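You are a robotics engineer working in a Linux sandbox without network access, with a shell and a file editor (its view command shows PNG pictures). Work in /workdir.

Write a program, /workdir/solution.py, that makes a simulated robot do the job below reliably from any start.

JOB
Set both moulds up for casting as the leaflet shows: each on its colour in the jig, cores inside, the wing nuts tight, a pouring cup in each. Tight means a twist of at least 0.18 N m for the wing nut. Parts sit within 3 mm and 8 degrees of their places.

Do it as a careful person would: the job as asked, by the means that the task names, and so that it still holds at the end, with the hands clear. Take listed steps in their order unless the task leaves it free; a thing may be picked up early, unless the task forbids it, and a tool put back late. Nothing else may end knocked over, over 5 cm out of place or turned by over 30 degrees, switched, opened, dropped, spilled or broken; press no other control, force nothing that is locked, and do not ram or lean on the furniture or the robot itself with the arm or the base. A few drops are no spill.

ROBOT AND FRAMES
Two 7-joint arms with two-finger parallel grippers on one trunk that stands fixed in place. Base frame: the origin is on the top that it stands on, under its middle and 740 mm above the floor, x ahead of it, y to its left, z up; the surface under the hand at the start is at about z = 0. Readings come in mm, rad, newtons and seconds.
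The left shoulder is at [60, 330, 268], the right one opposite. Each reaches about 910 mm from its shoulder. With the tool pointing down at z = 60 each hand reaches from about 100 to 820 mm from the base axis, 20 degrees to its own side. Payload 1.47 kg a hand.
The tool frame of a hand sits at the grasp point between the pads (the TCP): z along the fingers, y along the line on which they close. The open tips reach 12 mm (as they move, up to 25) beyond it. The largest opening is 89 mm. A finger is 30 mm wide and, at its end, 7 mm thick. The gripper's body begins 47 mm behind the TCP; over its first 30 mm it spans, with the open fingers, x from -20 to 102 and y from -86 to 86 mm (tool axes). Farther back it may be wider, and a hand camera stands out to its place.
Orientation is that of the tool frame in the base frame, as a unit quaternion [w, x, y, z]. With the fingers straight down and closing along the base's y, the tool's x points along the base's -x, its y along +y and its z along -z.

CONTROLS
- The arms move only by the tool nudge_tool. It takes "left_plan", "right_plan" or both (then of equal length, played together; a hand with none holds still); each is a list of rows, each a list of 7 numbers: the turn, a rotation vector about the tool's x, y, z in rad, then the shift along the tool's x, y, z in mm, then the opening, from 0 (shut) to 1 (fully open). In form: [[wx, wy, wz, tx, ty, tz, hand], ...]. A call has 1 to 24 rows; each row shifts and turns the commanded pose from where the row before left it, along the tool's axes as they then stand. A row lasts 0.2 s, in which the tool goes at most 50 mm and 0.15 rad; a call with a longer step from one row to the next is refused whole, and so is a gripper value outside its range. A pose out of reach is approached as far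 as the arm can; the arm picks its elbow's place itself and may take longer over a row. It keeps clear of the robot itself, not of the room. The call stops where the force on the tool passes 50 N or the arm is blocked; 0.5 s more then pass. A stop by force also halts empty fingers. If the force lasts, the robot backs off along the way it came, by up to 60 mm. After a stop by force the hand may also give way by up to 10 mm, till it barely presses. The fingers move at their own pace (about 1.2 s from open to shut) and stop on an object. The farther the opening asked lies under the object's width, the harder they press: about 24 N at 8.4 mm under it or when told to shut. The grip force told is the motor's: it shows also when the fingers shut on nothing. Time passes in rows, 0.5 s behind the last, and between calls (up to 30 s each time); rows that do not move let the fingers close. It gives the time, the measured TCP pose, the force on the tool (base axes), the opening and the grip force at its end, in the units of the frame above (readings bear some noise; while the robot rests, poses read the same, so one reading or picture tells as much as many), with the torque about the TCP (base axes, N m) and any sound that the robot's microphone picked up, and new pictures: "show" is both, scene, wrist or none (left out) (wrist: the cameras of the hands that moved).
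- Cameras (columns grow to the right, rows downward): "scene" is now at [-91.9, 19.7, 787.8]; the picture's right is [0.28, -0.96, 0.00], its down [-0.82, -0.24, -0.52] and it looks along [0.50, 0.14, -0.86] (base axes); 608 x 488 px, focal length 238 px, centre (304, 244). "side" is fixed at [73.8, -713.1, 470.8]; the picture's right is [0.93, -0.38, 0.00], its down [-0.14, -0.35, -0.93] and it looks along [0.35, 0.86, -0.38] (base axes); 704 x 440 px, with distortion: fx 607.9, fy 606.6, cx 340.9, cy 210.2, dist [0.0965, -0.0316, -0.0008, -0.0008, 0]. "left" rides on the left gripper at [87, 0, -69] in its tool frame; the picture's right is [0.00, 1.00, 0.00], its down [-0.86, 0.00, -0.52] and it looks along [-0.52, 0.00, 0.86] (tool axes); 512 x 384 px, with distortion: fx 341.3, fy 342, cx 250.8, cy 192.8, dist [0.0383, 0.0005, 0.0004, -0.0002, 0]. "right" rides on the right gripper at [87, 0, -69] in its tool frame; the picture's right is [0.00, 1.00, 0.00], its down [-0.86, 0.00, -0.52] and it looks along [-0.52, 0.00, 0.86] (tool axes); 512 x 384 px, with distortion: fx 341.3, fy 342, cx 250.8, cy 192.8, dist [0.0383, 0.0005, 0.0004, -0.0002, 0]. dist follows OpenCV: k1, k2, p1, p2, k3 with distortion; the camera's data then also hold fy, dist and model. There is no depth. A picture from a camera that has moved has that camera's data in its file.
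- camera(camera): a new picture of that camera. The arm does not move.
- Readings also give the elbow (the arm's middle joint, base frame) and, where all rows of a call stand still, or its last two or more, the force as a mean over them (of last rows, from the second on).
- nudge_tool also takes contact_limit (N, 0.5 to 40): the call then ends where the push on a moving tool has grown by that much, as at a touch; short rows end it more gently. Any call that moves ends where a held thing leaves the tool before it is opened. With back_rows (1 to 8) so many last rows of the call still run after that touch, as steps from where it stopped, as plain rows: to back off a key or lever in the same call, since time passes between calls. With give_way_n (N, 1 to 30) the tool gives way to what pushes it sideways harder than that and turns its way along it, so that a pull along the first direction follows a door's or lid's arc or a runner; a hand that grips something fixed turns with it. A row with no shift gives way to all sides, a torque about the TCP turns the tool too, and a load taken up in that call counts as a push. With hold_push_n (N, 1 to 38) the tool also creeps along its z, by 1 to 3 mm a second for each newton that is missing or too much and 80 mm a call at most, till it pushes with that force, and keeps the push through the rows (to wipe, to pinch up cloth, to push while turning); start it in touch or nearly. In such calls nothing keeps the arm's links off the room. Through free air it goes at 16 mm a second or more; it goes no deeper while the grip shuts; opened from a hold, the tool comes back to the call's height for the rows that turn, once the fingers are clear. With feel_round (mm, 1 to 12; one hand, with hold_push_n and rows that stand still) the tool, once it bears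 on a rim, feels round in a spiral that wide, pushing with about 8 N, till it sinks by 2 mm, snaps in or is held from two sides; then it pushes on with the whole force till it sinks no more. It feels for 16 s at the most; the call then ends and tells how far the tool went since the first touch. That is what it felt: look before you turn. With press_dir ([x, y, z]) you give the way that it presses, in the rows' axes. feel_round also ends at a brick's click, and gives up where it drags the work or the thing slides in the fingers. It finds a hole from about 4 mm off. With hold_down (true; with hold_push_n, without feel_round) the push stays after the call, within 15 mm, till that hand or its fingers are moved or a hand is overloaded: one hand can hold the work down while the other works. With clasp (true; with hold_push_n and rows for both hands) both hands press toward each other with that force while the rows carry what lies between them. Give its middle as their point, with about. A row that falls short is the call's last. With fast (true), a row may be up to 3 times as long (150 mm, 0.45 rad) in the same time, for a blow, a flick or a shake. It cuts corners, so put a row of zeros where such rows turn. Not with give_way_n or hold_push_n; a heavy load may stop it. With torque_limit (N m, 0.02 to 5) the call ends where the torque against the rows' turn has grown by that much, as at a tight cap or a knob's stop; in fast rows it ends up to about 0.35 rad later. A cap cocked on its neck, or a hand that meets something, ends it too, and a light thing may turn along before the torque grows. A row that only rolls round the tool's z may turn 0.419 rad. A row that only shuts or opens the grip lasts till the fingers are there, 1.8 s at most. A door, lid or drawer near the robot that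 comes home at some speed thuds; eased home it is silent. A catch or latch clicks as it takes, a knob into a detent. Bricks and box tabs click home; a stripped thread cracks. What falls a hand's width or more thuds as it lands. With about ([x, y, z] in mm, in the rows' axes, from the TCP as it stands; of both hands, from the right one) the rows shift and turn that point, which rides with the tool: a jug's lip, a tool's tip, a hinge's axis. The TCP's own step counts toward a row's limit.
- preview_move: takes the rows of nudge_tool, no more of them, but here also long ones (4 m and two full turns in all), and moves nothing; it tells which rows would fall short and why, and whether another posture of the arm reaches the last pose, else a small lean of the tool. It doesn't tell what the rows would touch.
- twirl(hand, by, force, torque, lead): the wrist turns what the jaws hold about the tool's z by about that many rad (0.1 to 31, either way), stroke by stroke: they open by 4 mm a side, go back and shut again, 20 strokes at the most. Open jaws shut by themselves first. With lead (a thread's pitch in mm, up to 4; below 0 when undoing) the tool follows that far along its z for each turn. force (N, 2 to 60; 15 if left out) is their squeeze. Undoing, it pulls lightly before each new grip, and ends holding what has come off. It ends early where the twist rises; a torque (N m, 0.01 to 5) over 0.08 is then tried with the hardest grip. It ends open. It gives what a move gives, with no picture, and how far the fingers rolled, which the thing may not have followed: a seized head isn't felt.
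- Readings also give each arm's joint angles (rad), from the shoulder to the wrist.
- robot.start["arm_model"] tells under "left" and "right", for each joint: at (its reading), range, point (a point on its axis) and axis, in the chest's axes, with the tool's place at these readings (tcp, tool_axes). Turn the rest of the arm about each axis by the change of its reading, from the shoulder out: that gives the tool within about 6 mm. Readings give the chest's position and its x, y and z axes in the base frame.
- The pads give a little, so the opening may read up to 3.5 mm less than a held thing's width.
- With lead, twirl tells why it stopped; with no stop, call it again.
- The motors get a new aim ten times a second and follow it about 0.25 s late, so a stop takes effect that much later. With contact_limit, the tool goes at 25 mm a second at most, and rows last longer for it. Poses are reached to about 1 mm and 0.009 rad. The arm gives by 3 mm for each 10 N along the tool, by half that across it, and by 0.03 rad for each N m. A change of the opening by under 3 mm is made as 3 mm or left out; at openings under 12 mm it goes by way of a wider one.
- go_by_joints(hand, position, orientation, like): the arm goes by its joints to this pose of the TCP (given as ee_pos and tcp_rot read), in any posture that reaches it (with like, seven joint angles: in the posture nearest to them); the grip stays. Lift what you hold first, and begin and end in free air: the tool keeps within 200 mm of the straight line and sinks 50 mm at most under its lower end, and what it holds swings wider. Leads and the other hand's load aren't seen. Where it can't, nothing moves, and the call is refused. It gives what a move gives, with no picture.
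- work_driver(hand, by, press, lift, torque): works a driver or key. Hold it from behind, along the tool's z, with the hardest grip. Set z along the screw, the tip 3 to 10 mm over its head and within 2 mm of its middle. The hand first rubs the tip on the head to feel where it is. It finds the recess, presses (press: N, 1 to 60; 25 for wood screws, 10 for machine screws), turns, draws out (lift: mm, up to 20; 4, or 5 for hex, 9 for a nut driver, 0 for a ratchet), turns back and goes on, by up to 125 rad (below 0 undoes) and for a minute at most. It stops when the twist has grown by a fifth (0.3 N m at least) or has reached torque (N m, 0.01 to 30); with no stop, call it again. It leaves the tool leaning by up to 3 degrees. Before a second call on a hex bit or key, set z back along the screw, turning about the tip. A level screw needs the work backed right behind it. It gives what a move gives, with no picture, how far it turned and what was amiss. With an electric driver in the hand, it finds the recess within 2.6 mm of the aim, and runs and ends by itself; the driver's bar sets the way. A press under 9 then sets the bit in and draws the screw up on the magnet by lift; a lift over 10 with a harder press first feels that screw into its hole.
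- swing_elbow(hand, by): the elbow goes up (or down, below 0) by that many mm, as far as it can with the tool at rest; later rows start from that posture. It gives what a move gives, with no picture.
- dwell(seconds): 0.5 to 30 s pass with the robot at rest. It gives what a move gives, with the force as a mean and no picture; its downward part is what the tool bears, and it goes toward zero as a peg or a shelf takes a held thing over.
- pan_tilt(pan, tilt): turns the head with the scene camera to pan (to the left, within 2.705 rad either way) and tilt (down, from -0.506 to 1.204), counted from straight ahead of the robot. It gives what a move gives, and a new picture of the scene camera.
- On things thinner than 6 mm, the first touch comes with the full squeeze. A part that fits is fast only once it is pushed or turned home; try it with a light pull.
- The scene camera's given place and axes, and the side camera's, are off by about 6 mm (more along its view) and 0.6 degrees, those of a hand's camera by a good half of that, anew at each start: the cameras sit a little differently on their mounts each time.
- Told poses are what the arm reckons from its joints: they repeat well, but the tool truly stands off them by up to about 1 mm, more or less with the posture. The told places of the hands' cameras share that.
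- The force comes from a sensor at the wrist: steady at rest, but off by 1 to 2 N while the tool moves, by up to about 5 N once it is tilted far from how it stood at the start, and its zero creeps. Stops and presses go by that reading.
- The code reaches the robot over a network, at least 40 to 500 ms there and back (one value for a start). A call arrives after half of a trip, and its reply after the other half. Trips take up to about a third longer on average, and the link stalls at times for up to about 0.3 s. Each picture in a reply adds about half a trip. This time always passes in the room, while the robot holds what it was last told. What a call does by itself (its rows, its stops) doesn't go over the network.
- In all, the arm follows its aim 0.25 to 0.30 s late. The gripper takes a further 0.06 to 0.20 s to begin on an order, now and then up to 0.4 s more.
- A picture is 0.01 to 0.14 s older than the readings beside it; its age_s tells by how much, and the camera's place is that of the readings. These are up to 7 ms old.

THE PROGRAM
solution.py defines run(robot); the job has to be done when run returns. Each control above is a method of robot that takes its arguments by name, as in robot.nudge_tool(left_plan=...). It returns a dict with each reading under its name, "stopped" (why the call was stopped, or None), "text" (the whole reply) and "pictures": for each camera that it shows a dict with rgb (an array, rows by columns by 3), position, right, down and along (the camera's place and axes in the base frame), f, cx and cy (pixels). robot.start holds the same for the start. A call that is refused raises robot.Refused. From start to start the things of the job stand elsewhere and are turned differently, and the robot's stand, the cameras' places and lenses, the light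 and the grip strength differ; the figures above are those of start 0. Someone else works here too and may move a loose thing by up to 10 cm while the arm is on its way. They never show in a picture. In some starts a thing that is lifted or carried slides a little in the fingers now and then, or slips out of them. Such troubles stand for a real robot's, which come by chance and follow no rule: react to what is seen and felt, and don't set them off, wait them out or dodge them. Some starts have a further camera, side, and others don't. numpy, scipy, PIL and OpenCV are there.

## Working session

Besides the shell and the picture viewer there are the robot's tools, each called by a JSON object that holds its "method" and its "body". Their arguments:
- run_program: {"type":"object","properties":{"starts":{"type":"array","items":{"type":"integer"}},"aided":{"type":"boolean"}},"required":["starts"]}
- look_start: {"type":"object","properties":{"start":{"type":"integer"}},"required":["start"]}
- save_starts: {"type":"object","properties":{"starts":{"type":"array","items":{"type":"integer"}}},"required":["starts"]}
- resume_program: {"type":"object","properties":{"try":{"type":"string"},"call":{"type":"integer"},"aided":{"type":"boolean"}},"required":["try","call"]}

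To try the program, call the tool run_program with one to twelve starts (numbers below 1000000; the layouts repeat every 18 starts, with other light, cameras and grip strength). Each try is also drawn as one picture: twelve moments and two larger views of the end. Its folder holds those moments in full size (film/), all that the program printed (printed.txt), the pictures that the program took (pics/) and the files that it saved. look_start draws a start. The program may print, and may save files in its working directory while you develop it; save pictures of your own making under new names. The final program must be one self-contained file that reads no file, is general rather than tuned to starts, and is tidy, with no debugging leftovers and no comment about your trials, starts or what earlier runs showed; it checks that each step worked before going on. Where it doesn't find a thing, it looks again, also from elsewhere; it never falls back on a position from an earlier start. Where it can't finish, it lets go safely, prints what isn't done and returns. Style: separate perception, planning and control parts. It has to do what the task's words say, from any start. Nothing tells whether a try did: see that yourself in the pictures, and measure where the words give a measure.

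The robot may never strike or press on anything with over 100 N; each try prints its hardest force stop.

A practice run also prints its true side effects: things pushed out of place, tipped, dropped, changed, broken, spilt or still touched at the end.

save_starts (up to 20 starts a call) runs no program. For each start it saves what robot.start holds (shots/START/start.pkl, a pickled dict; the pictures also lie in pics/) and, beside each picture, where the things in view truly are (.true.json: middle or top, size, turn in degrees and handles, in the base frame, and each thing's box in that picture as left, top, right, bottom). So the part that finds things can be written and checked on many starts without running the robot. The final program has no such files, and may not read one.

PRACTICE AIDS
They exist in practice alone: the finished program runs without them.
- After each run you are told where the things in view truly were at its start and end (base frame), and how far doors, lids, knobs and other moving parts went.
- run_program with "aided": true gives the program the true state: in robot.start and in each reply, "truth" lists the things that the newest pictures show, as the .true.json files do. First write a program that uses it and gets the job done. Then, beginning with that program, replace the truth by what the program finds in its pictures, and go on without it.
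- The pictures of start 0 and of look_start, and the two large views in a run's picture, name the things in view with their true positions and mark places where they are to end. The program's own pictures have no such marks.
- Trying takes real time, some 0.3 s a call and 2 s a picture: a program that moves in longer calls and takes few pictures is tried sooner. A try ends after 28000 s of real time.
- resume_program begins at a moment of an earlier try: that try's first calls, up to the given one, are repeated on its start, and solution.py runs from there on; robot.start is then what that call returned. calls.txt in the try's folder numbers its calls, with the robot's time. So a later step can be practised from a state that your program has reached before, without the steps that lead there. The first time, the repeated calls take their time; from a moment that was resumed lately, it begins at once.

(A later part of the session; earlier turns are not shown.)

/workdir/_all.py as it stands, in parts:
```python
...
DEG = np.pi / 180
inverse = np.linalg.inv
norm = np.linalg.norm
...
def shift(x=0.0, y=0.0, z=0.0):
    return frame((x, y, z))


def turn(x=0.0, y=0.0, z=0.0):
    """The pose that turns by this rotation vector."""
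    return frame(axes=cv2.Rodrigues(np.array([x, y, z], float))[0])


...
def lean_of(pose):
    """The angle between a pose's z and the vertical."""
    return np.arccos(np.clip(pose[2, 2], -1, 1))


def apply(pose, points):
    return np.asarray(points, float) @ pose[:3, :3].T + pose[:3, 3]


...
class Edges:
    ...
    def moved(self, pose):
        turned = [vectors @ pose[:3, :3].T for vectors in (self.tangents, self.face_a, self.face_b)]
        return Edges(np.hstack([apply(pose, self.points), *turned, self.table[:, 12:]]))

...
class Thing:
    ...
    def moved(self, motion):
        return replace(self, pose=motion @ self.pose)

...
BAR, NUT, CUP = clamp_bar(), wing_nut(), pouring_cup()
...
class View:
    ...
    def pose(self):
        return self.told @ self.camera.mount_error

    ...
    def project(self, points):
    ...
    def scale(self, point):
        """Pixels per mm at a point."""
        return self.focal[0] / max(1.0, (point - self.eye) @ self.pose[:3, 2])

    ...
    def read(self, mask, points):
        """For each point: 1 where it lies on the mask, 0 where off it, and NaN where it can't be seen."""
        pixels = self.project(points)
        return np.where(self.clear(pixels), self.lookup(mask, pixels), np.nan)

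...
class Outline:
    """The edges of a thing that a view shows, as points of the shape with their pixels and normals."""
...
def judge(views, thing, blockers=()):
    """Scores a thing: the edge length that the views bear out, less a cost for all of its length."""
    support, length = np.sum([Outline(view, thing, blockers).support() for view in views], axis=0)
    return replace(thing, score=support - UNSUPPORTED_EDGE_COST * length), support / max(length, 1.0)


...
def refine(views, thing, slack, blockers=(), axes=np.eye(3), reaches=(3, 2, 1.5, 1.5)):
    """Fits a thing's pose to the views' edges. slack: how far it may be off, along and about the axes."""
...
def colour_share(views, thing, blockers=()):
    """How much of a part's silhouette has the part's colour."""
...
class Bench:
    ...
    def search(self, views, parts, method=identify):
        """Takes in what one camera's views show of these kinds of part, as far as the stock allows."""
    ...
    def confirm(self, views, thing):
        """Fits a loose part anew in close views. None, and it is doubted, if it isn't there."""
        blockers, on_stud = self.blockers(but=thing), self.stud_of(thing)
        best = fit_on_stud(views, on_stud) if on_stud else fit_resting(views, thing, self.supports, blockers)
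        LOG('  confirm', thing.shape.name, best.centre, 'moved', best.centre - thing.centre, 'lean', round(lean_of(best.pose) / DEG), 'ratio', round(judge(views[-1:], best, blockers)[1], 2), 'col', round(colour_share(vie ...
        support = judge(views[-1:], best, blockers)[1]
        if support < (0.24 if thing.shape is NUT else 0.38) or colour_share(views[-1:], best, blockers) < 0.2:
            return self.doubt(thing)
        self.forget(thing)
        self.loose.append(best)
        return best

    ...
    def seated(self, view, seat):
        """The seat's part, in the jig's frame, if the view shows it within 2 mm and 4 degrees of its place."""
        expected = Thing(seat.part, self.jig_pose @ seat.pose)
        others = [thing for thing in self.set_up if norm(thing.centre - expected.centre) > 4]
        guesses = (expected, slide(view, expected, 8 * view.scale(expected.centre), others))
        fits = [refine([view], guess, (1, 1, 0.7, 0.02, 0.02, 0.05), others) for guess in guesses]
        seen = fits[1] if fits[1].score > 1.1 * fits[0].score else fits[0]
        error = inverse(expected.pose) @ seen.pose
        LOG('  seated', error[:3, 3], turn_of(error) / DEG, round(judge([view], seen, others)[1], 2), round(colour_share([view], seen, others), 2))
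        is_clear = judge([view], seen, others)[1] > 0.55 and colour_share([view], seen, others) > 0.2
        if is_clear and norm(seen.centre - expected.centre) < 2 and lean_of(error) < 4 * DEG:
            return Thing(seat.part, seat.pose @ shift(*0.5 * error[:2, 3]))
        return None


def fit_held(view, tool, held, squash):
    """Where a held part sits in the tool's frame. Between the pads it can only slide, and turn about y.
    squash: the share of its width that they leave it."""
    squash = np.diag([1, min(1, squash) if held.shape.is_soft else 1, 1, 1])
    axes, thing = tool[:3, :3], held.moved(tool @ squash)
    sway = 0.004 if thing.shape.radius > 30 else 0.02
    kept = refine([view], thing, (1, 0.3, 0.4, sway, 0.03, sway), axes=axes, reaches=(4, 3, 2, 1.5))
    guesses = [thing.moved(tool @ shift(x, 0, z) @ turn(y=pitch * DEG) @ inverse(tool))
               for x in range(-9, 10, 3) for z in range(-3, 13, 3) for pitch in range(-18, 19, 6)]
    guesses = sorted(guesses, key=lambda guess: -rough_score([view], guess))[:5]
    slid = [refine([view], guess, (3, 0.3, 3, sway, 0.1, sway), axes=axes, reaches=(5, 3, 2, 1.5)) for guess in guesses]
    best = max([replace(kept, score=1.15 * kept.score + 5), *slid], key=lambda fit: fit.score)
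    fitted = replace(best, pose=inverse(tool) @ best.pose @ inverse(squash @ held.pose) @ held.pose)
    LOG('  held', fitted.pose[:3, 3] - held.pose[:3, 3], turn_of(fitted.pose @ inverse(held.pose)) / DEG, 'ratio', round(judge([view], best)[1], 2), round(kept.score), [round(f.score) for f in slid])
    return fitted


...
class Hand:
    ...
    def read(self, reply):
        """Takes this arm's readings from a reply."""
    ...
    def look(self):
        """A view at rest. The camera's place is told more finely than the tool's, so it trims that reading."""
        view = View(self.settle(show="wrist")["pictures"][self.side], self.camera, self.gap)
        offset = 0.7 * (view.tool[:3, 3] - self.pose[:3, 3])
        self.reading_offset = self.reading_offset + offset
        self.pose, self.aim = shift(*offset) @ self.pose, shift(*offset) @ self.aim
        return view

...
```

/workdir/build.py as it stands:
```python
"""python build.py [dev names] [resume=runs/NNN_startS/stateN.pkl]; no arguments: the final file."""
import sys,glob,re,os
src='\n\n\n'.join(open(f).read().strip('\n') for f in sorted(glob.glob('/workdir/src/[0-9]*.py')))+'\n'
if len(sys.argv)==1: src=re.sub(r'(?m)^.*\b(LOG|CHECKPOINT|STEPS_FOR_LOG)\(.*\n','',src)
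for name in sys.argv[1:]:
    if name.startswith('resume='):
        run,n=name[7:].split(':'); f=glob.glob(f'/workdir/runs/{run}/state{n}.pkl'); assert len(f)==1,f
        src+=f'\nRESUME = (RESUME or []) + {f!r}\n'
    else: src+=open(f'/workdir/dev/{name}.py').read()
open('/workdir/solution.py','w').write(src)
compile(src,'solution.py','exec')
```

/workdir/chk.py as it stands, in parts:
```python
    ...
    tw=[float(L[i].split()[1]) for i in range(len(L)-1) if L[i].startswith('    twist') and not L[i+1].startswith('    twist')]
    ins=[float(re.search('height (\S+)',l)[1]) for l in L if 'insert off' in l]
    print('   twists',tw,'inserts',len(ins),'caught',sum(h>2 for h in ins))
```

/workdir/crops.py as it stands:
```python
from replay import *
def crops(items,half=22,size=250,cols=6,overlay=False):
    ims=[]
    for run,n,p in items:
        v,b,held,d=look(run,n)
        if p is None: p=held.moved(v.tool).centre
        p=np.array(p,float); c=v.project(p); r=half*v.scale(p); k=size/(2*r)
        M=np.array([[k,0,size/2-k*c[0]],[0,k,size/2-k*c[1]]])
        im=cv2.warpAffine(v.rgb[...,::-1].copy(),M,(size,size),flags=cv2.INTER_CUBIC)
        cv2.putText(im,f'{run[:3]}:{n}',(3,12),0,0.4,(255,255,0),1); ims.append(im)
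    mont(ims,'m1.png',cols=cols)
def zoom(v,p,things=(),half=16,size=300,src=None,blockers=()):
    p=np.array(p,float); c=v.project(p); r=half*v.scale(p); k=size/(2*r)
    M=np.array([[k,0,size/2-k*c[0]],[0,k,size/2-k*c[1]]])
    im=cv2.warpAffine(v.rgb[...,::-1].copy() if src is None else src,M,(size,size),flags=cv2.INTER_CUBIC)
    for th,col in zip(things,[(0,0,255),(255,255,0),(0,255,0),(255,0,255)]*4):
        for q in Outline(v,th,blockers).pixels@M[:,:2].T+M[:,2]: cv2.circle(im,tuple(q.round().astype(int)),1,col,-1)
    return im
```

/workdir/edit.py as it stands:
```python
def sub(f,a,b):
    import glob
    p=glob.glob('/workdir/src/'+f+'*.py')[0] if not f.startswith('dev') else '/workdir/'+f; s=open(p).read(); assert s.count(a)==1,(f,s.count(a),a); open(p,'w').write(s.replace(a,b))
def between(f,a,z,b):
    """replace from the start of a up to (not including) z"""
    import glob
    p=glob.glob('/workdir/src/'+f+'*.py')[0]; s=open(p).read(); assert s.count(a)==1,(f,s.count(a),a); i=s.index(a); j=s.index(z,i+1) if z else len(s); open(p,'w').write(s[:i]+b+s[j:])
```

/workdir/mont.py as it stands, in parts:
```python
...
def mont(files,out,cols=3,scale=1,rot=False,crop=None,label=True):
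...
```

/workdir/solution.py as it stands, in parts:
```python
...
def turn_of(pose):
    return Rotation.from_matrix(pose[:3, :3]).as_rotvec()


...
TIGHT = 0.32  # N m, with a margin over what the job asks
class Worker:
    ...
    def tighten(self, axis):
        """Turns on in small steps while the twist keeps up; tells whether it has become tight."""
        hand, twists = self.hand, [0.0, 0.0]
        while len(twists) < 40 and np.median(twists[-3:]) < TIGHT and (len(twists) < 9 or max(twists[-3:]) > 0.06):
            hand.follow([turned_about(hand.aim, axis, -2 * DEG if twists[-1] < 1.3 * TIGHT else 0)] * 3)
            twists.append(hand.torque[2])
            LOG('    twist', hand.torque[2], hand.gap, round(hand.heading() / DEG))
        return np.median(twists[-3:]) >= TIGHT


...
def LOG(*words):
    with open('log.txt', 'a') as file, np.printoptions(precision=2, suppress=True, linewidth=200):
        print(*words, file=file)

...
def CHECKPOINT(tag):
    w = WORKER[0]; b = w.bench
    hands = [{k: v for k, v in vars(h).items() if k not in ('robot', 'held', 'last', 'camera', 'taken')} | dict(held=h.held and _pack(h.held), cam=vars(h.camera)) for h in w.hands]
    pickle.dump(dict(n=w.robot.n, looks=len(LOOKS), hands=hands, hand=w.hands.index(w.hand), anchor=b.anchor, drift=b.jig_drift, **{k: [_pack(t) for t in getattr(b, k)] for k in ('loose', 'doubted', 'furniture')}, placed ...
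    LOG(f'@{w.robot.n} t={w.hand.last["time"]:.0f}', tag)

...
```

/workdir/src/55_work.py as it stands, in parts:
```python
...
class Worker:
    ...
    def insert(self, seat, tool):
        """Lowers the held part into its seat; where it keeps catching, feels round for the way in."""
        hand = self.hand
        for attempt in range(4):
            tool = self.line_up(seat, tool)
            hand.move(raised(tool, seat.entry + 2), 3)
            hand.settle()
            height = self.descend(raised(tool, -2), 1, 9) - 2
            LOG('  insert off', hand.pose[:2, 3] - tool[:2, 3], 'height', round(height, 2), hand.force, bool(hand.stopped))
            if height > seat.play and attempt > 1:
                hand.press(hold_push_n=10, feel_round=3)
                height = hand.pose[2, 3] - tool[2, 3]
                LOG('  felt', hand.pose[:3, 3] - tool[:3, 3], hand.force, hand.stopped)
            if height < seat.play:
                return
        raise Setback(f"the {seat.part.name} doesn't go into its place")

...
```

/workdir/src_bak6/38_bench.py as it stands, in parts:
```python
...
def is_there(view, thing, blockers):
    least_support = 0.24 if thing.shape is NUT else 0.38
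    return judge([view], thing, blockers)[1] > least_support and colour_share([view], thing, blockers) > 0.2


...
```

```bash
cd /workdir; rm -f m1.png; cat > t_y.py <<'E'
from crops import *
S.LOG=lambda *a:None
ims=[]
for n in (225,228,233,235,241,245):
    v,b,held,d=look('046_start79',n)
    th=held.moved(v.tool)
    h2=fit_held(v,v.tool,held,(d['gap']+0.15)/32).moved(v.tool)
    ims.append(zoom(v,th.centre,[h2],half=40,size=420))
mont(ims,'m1.png',cols=3)
E
python -W ignore t_y.py
```

```text
(no output)
```

View /workdir/m1.png

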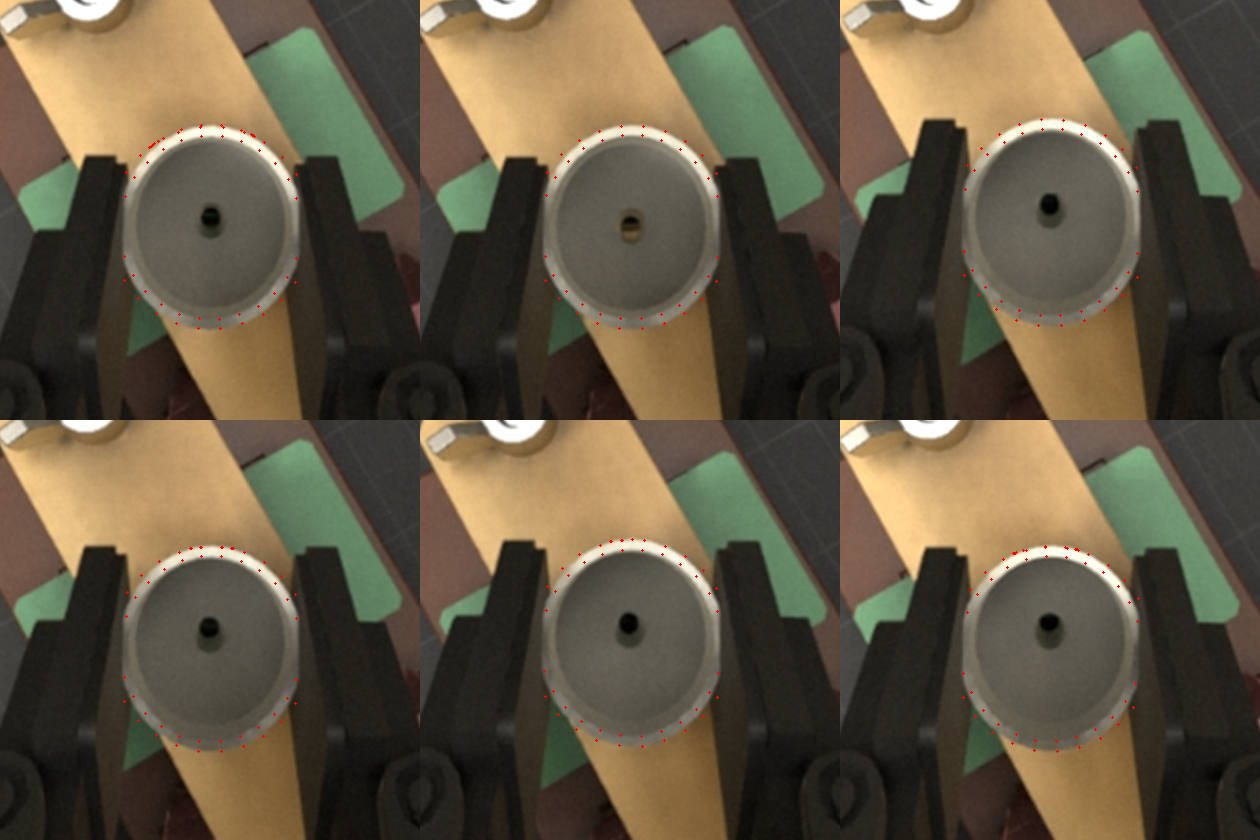

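```bash
cd /workdir; rm -f m1.png; cat > t_y.py <<'E'
from crops import *
import re
S.LOG=lambda *a:None
ims=[]
for f in sorted(glob.glob('runs/0[234]*/log.txt')):
    run=f.split('/')[1]; L=open(f).read().split('\n')
    for i,l in enumerate(L):
        m=re.search(r'pick .* pitch (-?\d+) w 32 ',l)
        if m and int(m.group(1)):
            rest=list(itertools.takewhile(lambda x:not x.startswith('@'),L[i+1:]))
            looks=[int(x[6:]) for x in rest if x.startswith('  look')]
            hs=[re.search(r'height (\S+)',x).group(1) for x in rest if 'insert off' in x]
            held=[x[7:52] for x in rest if x.startswith('  held')][:1]
            print(run,m.group(1),looks[:1],hs,held)
            if looks and int(m.group(1))>0 and hs:
                try: v,b,held,d=look(run,looks[0])
                except Exception as e: continue
                th=held.moved(v.tool); h2=fit_held(v,v.tool,held,(d['gap']+0.15)/32).moved(v.tool)
                half,size=24,330
                im=zoom(v,th.centre,[],half=half,size=size); c=v.project(th.centre); k=size/(2*half*v.scale(th.centre))
                for t,col in ((th,(0,255,0)),(h2,(0,0,255))):
                    for z,r in ((41,1),(20,2),(0,4)): cv2.circle(im,tuple(((v.project(apply(t.pose,(0,0,z)))-c)*k+size/2).round().astype(int)),r,col,1)
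                cv2.putText(im,f'{run}:{looks[0]} {hs[0]}',(3,12),0,0.4,(255,0,0),1); ims.append(im)
mont(ims[:12],'m1.png',cols=4)
E
python -W ignore t_y.py
```

```text
026_start1 30 [109] ['0.38'] ['[ 0.01  0.28 -0.63] [ 0.58 -0.4   0.02] ratio']
027_start47 50 [83] ['-0.19'] ['[ 0.91 -0.21  0.31] [ 1.04  1.38 -0.22] ratio']
032_start45 100 [141] [] ['[ 1.27 -0.47 -1.92] [ 1.05 -0.57  1.19] ratio']
032_start45 50 [144] ['-0.0'] ['[ 0.68  0.01 -0.69] [-0.07 -0.45  0.2 ] ratio']
036_start45 30 [130] ['-0.49'] ['[ 0.23  0.35 -0.45] [ 0.74 -0.34 -1.56] ratio']
043_start73 30 [187] ['0.06'] ['[ 0.57  0.15 -0.58] [-0.33 -0.03 -0.21] ratio']
046_start79 40 [224] ['17.19', '17.29', '16.89', '16.82'] ['[ 4.15 -0.01  1.05] [-0.18  5.76  0.21] ratio']
046_start79 40 [233] ['6.76', '7.08', '7.23', '7.25'] ['[3.3  0.02 0.62] [-0.14  4.28  0.31] ratio 0.']
046_start79 40 [241] ['6.54', '6.89', '6.63', '0.91'] ['[ 2.59 -0.04  0.48] [-0.19  3.28  0.55] ratio']
046_start80 -40 [144] [] ['[-0.57  0.15 -1.23] [-0.63 -3.38 -0.78] ratio']
046_start82 -40 [109] ['5.87', '5.87', '15.91'] ['[ 1.87 -0.07 -1.58] [ 0.5  -0.5  -0.28] ratio']
```

View /workdir/m1.png

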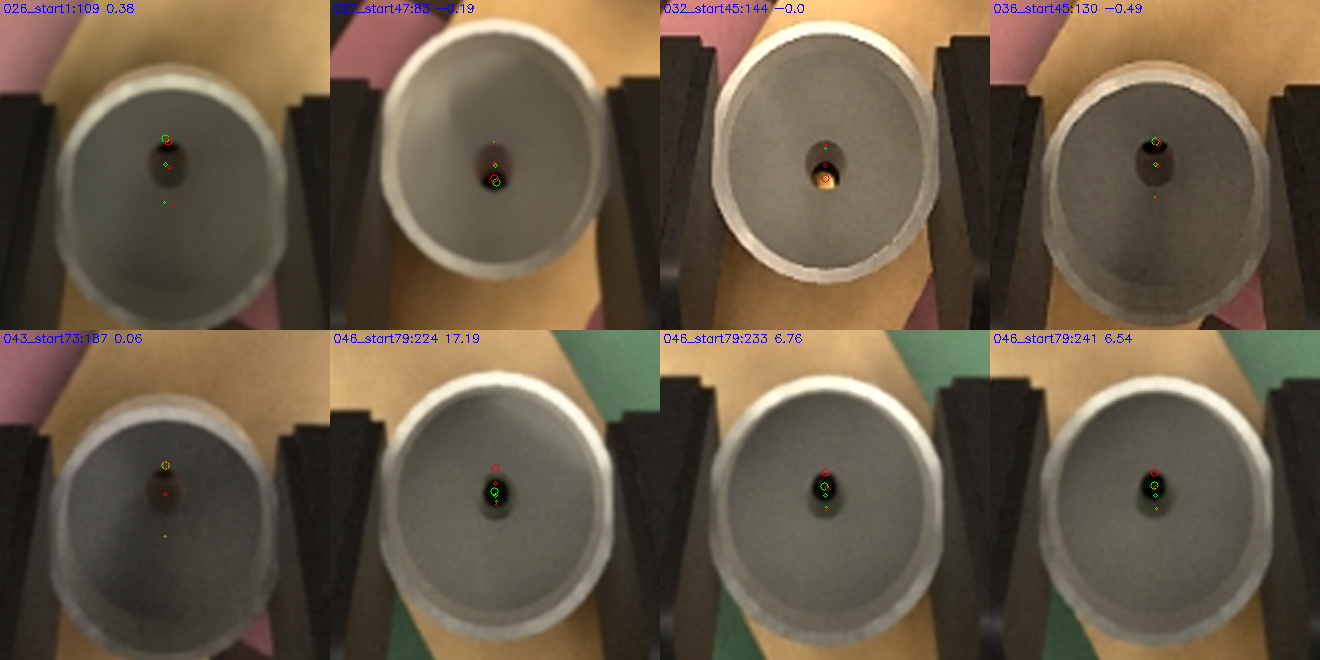

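```bash
cd /workdir; for r in 046_start82 046_start80; do awk '/pitch -40 w 32/{f=1} f' runs/$r/log.txt | grep -v "^  jig" | cut -c1-150 | head -24; echo; done
```

```text
  pick left [419.97  42.25  40.5 ] pitch -40 w 32 open 50 41.0 head 189 261 cost 4.0 1.3 1.1
  gripped 28.5 err [-0.12  0.14  0.02] [-1.  -0.5  1. ]
  look109
  held [ 1.87 -0.07 -1.58] [ 0.5  -0.5  -0.28] ratio 0.55 161 [156, 155, 96, 156, 22]
  insert off [0.7 0.2] height 5.87 [-0.1 -0.5  3.4] True
  look110
  held [ 0.1   0.11 -0.04] [-0.58  0.36  0.48] ratio 0.58 180 [180, 146, 180, 113, 145]
  insert off [ 0.3  -0.67] height 5.87 [-0.5 -0.2  3.2] True
  look111
  held [ 0.42  0.06 -0.33] [0.1  0.82 0.02] ratio 0.55 164 [165, 99, 157, 97, 119]
  insert off [ 0.14 -0.09] height 15.91 [-1.3 -0.7  0.2] True
  felt [ 1.74  2.91 -0.49] [-0.8 -0.9  2.5] stopped in row 2 (left hand): it sank and bears again, or is held from two sides; the commanded pose is no
  look112
  seated [0.27 1.56 0.44] [ 0.1  -0.49  2.33] 0.61 0.41
@703 t=1358 SEAT review
  look113
  seated [0.93 0.62 0.67] [-0.19 -0.09 -4.81] 0.65 0.36
  seated [0.64 1.52 0.49] [ 0.07 -0.62  3.59] 0.61 0.42

  pick right [266.05  90.26  91.7 ] pitch -40 w 32 open 50 41.0 head 111 111 cost 4.0 2.1 0.8
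  gripped 29.2 err [ 0.23 -0.01  0.46] [ 0.  -1.3 -0.1]
  look144
  held [-0.57  0.15 -1.23] [-0.63 -3.38 -0.78] ratio 0.61 128 [191, 87, 86, 175, 98]
  put down [345.83 -79.54  30.23] 0 True
@825 t=1571 SEAT pouring cup
  look145
  look146
  seated [-0.21  0.02  0.22] [-0.5   0.06  0.11] 0.63 0.97
  look147
  confirm pouring cup [343.95 -77.81  29.55] moved [-1.8   1.69  0.05] lean 0 ratio 0.83 col 0.97 245
  look148
  confirm pouring cup [343.96 -78.06  29.65] moved [ 0.01 -0.24  0.1 ] lean 0 ratio 0.76 col 0.89 482
  pick right [343.97 -78.05  59.19] pitch 0 w 32 open 50 41.0 head 183 182 cost 0.0 0.0 0.5
  gripped 29.2 err [-0.29  0.35 -0.45] [ 0.2 -1.  -0.1]
  look149
  held [ 1.03 -0.27 -0.87] [0.51 0.15 0.01] ratio 0.65 215 [213, 213, 213, 213, 212]
  insert off [-0.12  0.37] height -0.26 [ 0.2 -1.9  2. ] False
  look150
  seated [-0.11 -0.1  -0.19] [0.12 0.19 0.86] 0.77 0.77
@855 t=1619 SEAT review
  look151
  seated [-0.07 -0.04 -0.06] [-0.13 -0.09  0.39] 0.8 0.92
  seated [-0.12 -0.12 -0.16] [0.07 0.15 1.41] 0.79 0.78
```

```bash
cd /workdir; cat > /tmp/e.py <<'E'
from edit import *
sub('38','''        support = judge(views[-1:], best, blockers)[1]
        if support < (0.24 if thing.shape is NUT else 0.38) or colour_share(views[-1:], best, blockers) < 0.2:
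''','''        view = next((view for view in views[::-1] if Outline(view, best, blockers).expected > 30), views[-1])
        if not is_there(view, best, blockers, 0.24 if thing.shape is NUT else 0.38):
''')
sub('38','''        """Fits a loose part anew in close views. None, and it is doubted, if it isn't there."""''',
'''        """Fits a loose part anew in close views. None, and it is doubted, if the last one with a clear line
        of sight doesn't show it."""''')
sub('38','''        is_clear = judge([view], seen, others)[1] > 0.55 and colour_share([view], seen, others) > 0.2
        if is_clear and norm(seen.centre - expected.centre) < 2 and lean_of(error) < 4 * DEG:
''','''        is_near = norm(seen.centre - expected.centre) < 2 and lean_of(error) < 4 * DEG
        if is_near and is_there(view, seen, others, 0.55 if seat.part.radius > 30 else 0.42):
''')
sub('38','''def fit_held(''','''def is_there(view, thing, blockers, least_support):
    return judge([view], thing, blockers)[1] > least_support and colour_share([view], thing, blockers) > 0.2


def fit_held(''')
sub('38','''    squash: the share of its width that they leave it."""''','''    squash: the share of its width that they leave it. The turn of a cup doesn't show while it hides its stem."""''')
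sub('38','''    kept = refine([view], thing, (1, 0.3, 0.4, sway, 0.03, sway), axes=axes, reaches=(4, 3, 2, 1.5))
    guesses = [thing.moved(tool @ shift(x, 0, z) @ turn(y=pitch * DEG) @ inverse(tool))
''','''    sight = view.eye - thing.centre
    pivot = 0.01 if held.shape is CUP and sight @ thing.pose[:3, 2] > np.cos(20 * DEG) * norm(sight) else 1
    kept = refine([view], thing, (1, 0.3, 0.4, sway, 0.03 * pivot, sway), axes=axes, reaches=(4, 3, 2, 1.5))
    guesses = [thing.moved(tool @ shift(x, 0, z) @ turn(y=pitch * pivot * DEG) @ inverse(tool))
''')
sub('38','''    slid = [refine([view], guess, (3, 0.3, 3, sway, 0.1, sway), axes=axes, reaches=(5, 3, 2, 1.5)) for guess in guesses]
''','''    slid = [refine([view], guess, (3, 0.3, 3, sway, 0.1 * pivot, sway), axes=axes, reaches=(5, 3, 2, 1.5))
            for guess in guesses]
''')
E
PYTHONPATH=. python /tmp/e.py; python build.py log; cat lib.py | head -12; rm -f m1.png; python -W ignore t_y.py >/dev/null; grep -n "^@1115\|^@566" runs/046_start79/log.txt
```

```text
import glob,os
def source(pat='[0-9]*'):
    return '\n'.join(open(f).read() for f in sorted(glob.glob(f'/workdir/src/{pat}.py')))
open('/workdir/_all.py','w').write(source())
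from _all import *
import _all as S
np.set_printoptions(precision=2,suppress=True,linewidth=160)
289:@566 t=1033 SEAT wing nut
527:@1115 t=2522 SEAT pouring cup
```

View /workdir/m1.png

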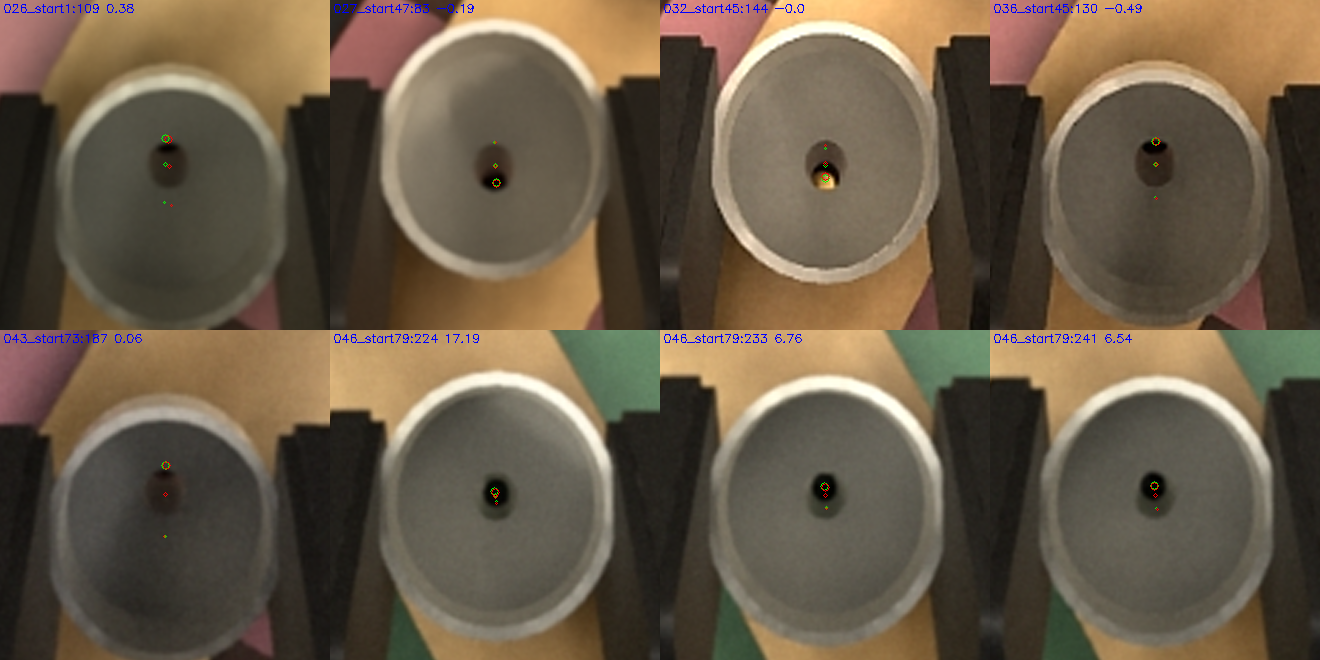

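```bash
cd /workdir; python build.py log short resume=046_start79:566 resume=046_start79:1115
```

```text
(no output)
```

{"method": "resume_program", "body": {"try": "046_start79", "call": 566}}

```text
start 79: the program ran to its end; ended at 1314 s after 162 calls; force stops 0; side effects: none; picture: runs/047_start79/film.png
truly, at the start (base frame, mm): lower green mould half middle [143.0, 149.0, 22.0], turned -62.0 degrees; upper green mould half middle [165.0, 254.0, 19.0], turned -134.0 degrees; small brass core middle [412.0, 228.0, 19.0], turned -19.0 degrees; small brass core middle [385.0, 125.0, 19.0], turned -20.0 degrees; lower pink mould half middle [193.0, -197.0, 22.0], turned 28.0 degrees; upper pink mould half middle [235.0, -295.0, 19.0], turned -90.0 degrees; large brass core middle [405.0, -347.0, 19.0], turned 91.0 degrees; clamp bar middle [395.0, -30.0, 14.0], turned -90.0 degrees; pouring cup middle [368.0, 302.0, 30.0], turned -23.0 degrees; pouring cup middle [446.0, -196.0, 30.0], turned 27.0 degrees; wing nut middle [235.0, 315.0, 20.0], turned -90.0 degrees; wing nut middle [371.0, -408.0, 20.0], turned -143.0 degrees; casting leaflet middle [580.0, -30.0, 133.0], turned -90.0 degrees; casting jig middle [270.0, -30.0, 44.0], turned -90.0 degrees; black project board middle [295.0, -30.0, 11.0], turned -90.0 degrees
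truly, at the end (base frame, mm): lower green mould half middle [271.0, 6.0, 36.0], turned -90.0 degrees; upper green mould half middle [271.0, 6.0, 53.0], turned -90.0 degrees; small brass core middle [252.0, 6.0, 45.0], turned -60.0 degrees; small brass core middle [289.0, 6.0, 45.0], turned -72.0 degrees; lower pink mould half middle [270.0, -66.0, 36.0], turned -91.0 degrees; upper pink mould half middle [270.0, -66.0, 53.0], turned 90.0 degrees; large brass core middle [270.0, -65.0, 45.0], turned 140.0 degrees; clamp bar middle [270.0, -30.0, 68.0], turned -90.0 degrees; pouring cup middle [270.0, -66.0, 78.0], turned -101.0 degrees; pouring cup middle [270.0, 6.0, 78.0], turned 68.0 degrees; wing nut middle [270.0, -120.0, 84.0], turned 58.0 degrees; wing nut middle [271.0, 60.0, 84.0], turned 4.0 degrees; blue t-shirt middle [447.0, 523.0, 44.0], its own corners (two of the hem, then the upper outer ends) [[439.0, 617.0, 3.0], [466.0, 513.0, 2.0], [319.0, 604.0, 12.0], [507.0, 592.0, 1.0]], the middle of its top edge [416.0, 413.0, 5.0], 12% lying open
```

{"method": "resume_program", "body": {"try": "046_start79", "call": 1115}}

```text
start 79: the program ran to its end; ended at 2731 s after 117 calls; force stops 0; side effects: none; picture: runs/048_start79/film.png
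truly, at the start (base frame, mm): lower green mould half middle [143.0, 149.0, 22.0], turned -62.0 degrees; upper green mould half middle [165.0, 254.0, 19.0], turned -134.0 degrees; small brass core middle [412.0, 228.0, 19.0], turned -19.0 degrees; small brass core middle [385.0, 125.0, 19.0], turned -20.0 degrees; lower pink mould half middle [193.0, -197.0, 22.0], turned 28.0 degrees; upper pink mould half middle [235.0, -295.0, 19.0], turned -90.0 degrees; large brass core middle [405.0, -347.0, 19.0], turned 91.0 degrees; clamp bar middle [395.0, -30.0, 14.0], turned -90.0 degrees; pouring cup middle [368.0, 302.0, 30.0], turned -23.0 degrees; pouring cup middle [446.0, -196.0, 30.0], turned 27.0 degrees; wing nut middle [235.0, 315.0, 20.0], turned -90.0 degrees; wing nut middle [371.0, -408.0, 20.0], turned -143.0 degrees; casting leaflet middle [580.0, -30.0, 133.0], turned -90.0 degrees; casting jig middle [270.0, -30.0, 44.0], turned -90.0 degrees; black project board middle [295.0, -30.0, 11.0], turned -90.0 degrees
truly, at the end (base frame, mm): lower green mould half middle [270.0, 6.0, 36.0], turned -90.0 degrees; upper green mould half middle [270.0, 6.0, 53.0], turned -90.0 degrees; lower pink mould half middle [270.0, -66.0, 36.0], turned -90.0 degrees; upper pink mould half middle [269.0, -66.0, 53.0], turned 90.0 degrees; clamp bar middle [269.0, -30.0, 68.0], turned -90.0 degrees; pouring cup middle [270.0, 6.0, 78.0], turned -99.0 degrees; pouring cup middle [269.0, -66.0, 78.0], turned 41.0 degrees; wing nut middle [270.0, -120.0, 84.0], turned 152.0 degrees; wing nut middle [270.0, 60.0, 84.0], turned 5.0 degrees; blue t-shirt middle [447.0, 523.0, 44.0], its own corners (two of the hem, then the upper outer ends) [[439.0, 617.0, 3.0], [466.0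, 513.0, 2.0], [319.0, 604.0, 12.0], [507.0, 592.0, 1.0]], the middle of its top edge [416.0, 413.0, 5.0], 12% lying open
Setback: the pouring cup isn't where it was.
```

```bash
cd /workdir; for r in 047 048; do grep -v "look\|twist\|stroke\|no reach\|^  jig\|seated" runs/${r}_start79/log.txt | cut -c1-140 | head -22; echo; done
```

```text
@566 t=1033 SEAT wing nut
  confirm wing nut [265.26  86.33  19.5 ] moved [ 0.7   0.01 -0.  ] lean 0 ratio 0.54 col 0.8 16
  confirm wing nut [265.22  86.4   19.5 ] moved [-0.04  0.07  0.  ] lean 0 ratio 0.0 col 0.0 17
  pick left [262.55  93.7   46.54] pitch 10 w 38 open 56 47.0 head 159 177 cost 3.6 0.7 0.0
  gripped 37.8 err [ 0.49 -0.1  -0.03] [-0.1  1.   1. ]
  held [-0.26 -0.08  0.21] [ 0.64 -0.63  0.5 ] ratio 0.53 116 [120, 117, 120, 120, 120]
  put down [374.52 169.3   19.26] 0 True
@590 t=1082 SEAT wing nut
  confirm wing nut [374.44 169.3   19.49] moved [-0.05 -0.02 -0.01] lean 0 ratio 0.68 col 0.92 126
  confirm wing nut [374.41 169.41  19.47] moved [-0.04  0.11 -0.02] lean 0 ratio 0.61 col 0.91 252
  pick left [374.41 169.41  36.22] pitch 0 w 17.4 open 35.4 26.4 head 268 185 cost 0.0 1.0 0.8
  gripped 16.8 err [0.34 0.2  0.24] [-0.4  0.8  0.9]
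  held [-0.49  0.23  0.37] [-0.42 -0.35 -0.89] ratio 0.48 95 [93, 94, 93, 94, 21]
  insert off [-0.05 -0.16] height -0.1 [-1.3  2.9  5.4] False
  started 1.5996403124256773 [-0.6  2.1  3.3] 0.03 None
@666 t=1224 SEAT review
@666 t=1224 SEAT pouring cup
  confirm pouring cup [ 446.45 -195.66   29.53] moved [-0.06  0.62  0.03] lean 0 ratio 0.79 col 0.91 235
  confirm pouring cup [ 446.5  -195.57   29.55] moved [0.05 0.1  0.02] lean 0 ratio 0.77 col 0.86 522
  pick right [ 446.52 -195.55   62.09] pitch 0 w 32 open 50 41.0 head 186 182 cost 0.0 0.0 0.0
  gripped 29.6 err [ 0.12  0.84 -0.53] [0.2 0.9 1.5]
  held [ 0.54 -0.35 -0.79] [0.7  0.09 1.24] ratio 0.54 161 [162, 162, 161, 28, 162]

@1115 t=2527 SEAT pouring cup
  found [('pouring c', 368, 302, 29, 0, 207), ('pouring c', 445, -193, 50, 41, 42), ('pouring c', 468, -231, 16, 90, 32), ('pouring c', 160,
  confirm pouring cup [368.31 301.02  29.52] moved [ 0.36 -0.58  0.02] lean 0 ratio 0.79 col 0.7 231
  confirm pouring cup [368.33 301.23  29.5 ] moved [ 0.02  0.21 -0.02] lean 0 ratio 0.69 col 0.66 464
  pick left [368.34 301.23  65.04] pitch 0 w 32 open 50 41.0 head 201 177 cost 0.0 0.0 0.0
  gripped 29.2 err [ 0.4   0.79 -0.52] [0.  0.1 1.2]
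  held [ 0.52 -0.72 -0.55] [1.36 0.22 1.57] ratio 0.52 144 [143, 144, 144, 144, 144]
  insert off [ 1.26 -0.97] height -0.18 [ 0.6 -0.4  1.3] False
@1167 t=2626 SEAT pouring cup
  confirm pouring cup [ 443.39 -198.02   21.01] moved [-2.07 -4.96 -6.15] lean 70 ratio 0.17 col 1.0 -23
SETBACK the pouring cup isn't where it was
@1175 t=2636 SEAT pouring cup
  found [('pouring c', 445, -197, 30, 0, 108), ('pouring c', 354, -336, 20, 156, 28), ('pouring c', 355, 11, -3, 53, 7), ('pouring c', 190, 
  confirm pouring cup [ 446.61 -195.81   29.53] moved [1.12 1.23 0.03] lean 0 ratio 0.78 col 0.92 232
  confirm pouring cup [ 446.46 -195.81   29.53] moved [-0.15  0.01 -0.  ] lean 0 ratio 0.79 col 0.9 234
  confirm pouring cup [ 446.61 -195.8    29.58] moved [0.15 0.01 0.05] lean 0 ratio 0.76 col 0.86 503
  pick right [ 446.64 -195.77   65.12] pitch 0 w 32 open 50 41.0 head 192 173 cost 0.0 0.0 0.0
  gripped 29.2 err [ 0.16  0.12 -0.4 ] [0.3 0.1 1.8]
  held [ 0.37  0.01 -0.66] [-0.15  0.06  0.42] ratio 0.6 185 [186, 186, 186, 186, 194]
  insert off [ 0.04 -0.18] height 0.15 [-0.1 -0.9  5.4] False
@1224 t=2720 SEAT review
```

```bash
cd /workdir; python build.py; cp solution.py final_v3.py; wc -l solution.py; awk 'length>120' solution.py | wc -l; grep -n "LOG\|CHECKPOINT\|open(\|pickle\|truth\|start [0-9]\|trial" solution.py; python -m pyflakes solution.py 2>&1 | head; python - <<'E'
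import ast,re
s=open('/workdir/solution.py').read(); t=ast.parse(s)
names=[n.name for n in ast.walk(t) if isinstance(n,(ast.FunctionDef,ast.ClassDef))]+[x.id for n in t.body if isinstance(n,ast.Assign) for tg in n.targets for x in ast.walk(tg) if isinstance(x,ast.Name)]
print('unused',[n for n in set(names) if len(re.findall(r'\b'+n+r'\b',s))<2])
E
grep -n "#" solution.py | grep -v -- "-----" | cut -c1-150; sed -n '/^def fit_held/,/^# ---/p' solution.py
```

```text
2130 solution.py
0
python3.13: No module named pyflakes
unused ['__getitem__', '__len__']
24:# Geometry
257:# Models of the parts, the jig and the hand
363:# The jig's frame sits on the middle of its plate; its y points from the pink patch to the green one.
379:# The leaflet's frame sits on the middle of its sheet's lower edge, a little above the table; it leans back along x.
422:# Perception: cameras and the fitting of shapes to the edges in their pictures
721:# Perception: finding the jig, the furniture and the loose parts
946:# Perception: close views, and what is known of the work place
1161:# Planning
1471:# Control: one arm
1603:# Control: the skills of the two hands
1611:MISFITS = (ValueError, IndexError, cv2.error)  # what a fit raises where a picture shows too little
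1612:CALIBRATION_VIEWS = (  # x and y in the jig, distance, and heading and pitch in degrees
1616:SEARCH_VIEWS = ((180, 250), (135, 230), (225, 230))  # heading in degrees, and distance
1620:DETOUR = 80.0  # away from the robot, where the arm has come too near to it
1625:NUT_CENTRING = 0.07  # mm for each N of sideways pull
1626:TIGHT = 0.32  # N m, with a margin over what the job asks
1639:    # Getting about
1699:    # Looking
1820:    # Taking and putting
1966:    # The wing nuts
2050:# The job
def fit_held(view, tool, held, squash):
    """Where a held part sits in the tool's frame. Between the pads it can only slide, and turn about y.
    squash: the share of its width that they leave it. The turn of a cup doesn't show while it hides its stem."""
    squash = np.diag([1, min(1, squash) if held.shape.is_soft else 1, 1, 1])
    axes, thing = tool[:3, :3], held.moved(tool @ squash)
    sway = 0.004 if thing.shape.radius > 30 else 0.02
    sight = view.eye - thing.centre
    pivot = 0.01 if held.shape is CUP and sight @ thing.pose[:3, 2] > np.cos(20 * DEG) * norm(sight) else 1
    kept = refine([view], thing, (1, 0.3, 0.4, sway, 0.03 * pivot, sway), axes=axes, reaches=(4, 3, 2, 1.5))
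    guesses = [thing.moved(tool @ shift(x, 0, z) @ turn(y=pitch * pivot * DEG) @ inverse(tool))
               for x in range(-9, 10, 3) for z in range(-3, 13, 3) for pitch in range(-18, 19, 6)]
    guesses = sorted(guesses, key=lambda guess: -rough_score([view], guess))[:5]
    slid = [refine([view], guess, (3, 0.3, 3, sway, 0.1 * pivot, sway), axes=axes, reaches=(5, 3, 2, 1.5))
            for guess in guesses]
    best = max([replace(kept, score=1.15 * kept.score + 5), *slid], key=lambda fit: fit.score)
    fitted = replace(best, pose=inverse(tool) @ best.pose @ inverse(squash @ held.pose) @ held.pose)
    return fitted


# ----------------------------------------------------------------------------
```

```bash
cd /workdir; cat > /tmp/e.py <<'E'
from edit import *
between('38','    fitted = replace(best, pose=inverse(tool)',None,'''    LOG('  held', *[x for p in [inverse(tool) @ best.pose @ inverse(squash @ held.pose) @ held.pose] for x in (p[:3, 3] - held.pose[:3, 3], turn_of(p @ inverse(held.pose)) / DEG)], 'ratio', round(judge([view], best)[1], 2), round(kept.score), [round(f.score) for f in slid])
    return replace(best, pose=inverse(tool) @ best.pose @ inverse(squash @ held.pose) @ held.pose)
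''')
sub('55','''        return np.median(twists[-3:]) >= TIGHT
''','''        twist = np.median(twists[-3:])
        print(f"The wing nut resists a twist of {twist:.2f} N m.")
        return twist >= TIGHT
''')
E
PYTHONPATH=. python /tmp/e.py; python build.py log; python build.py; cp solution.py final_v3.py; awk 'length>120' solution.py | wc -l; grep -c "LOG\|CHECKPOINT" solution.py
```

```text
0
0
```

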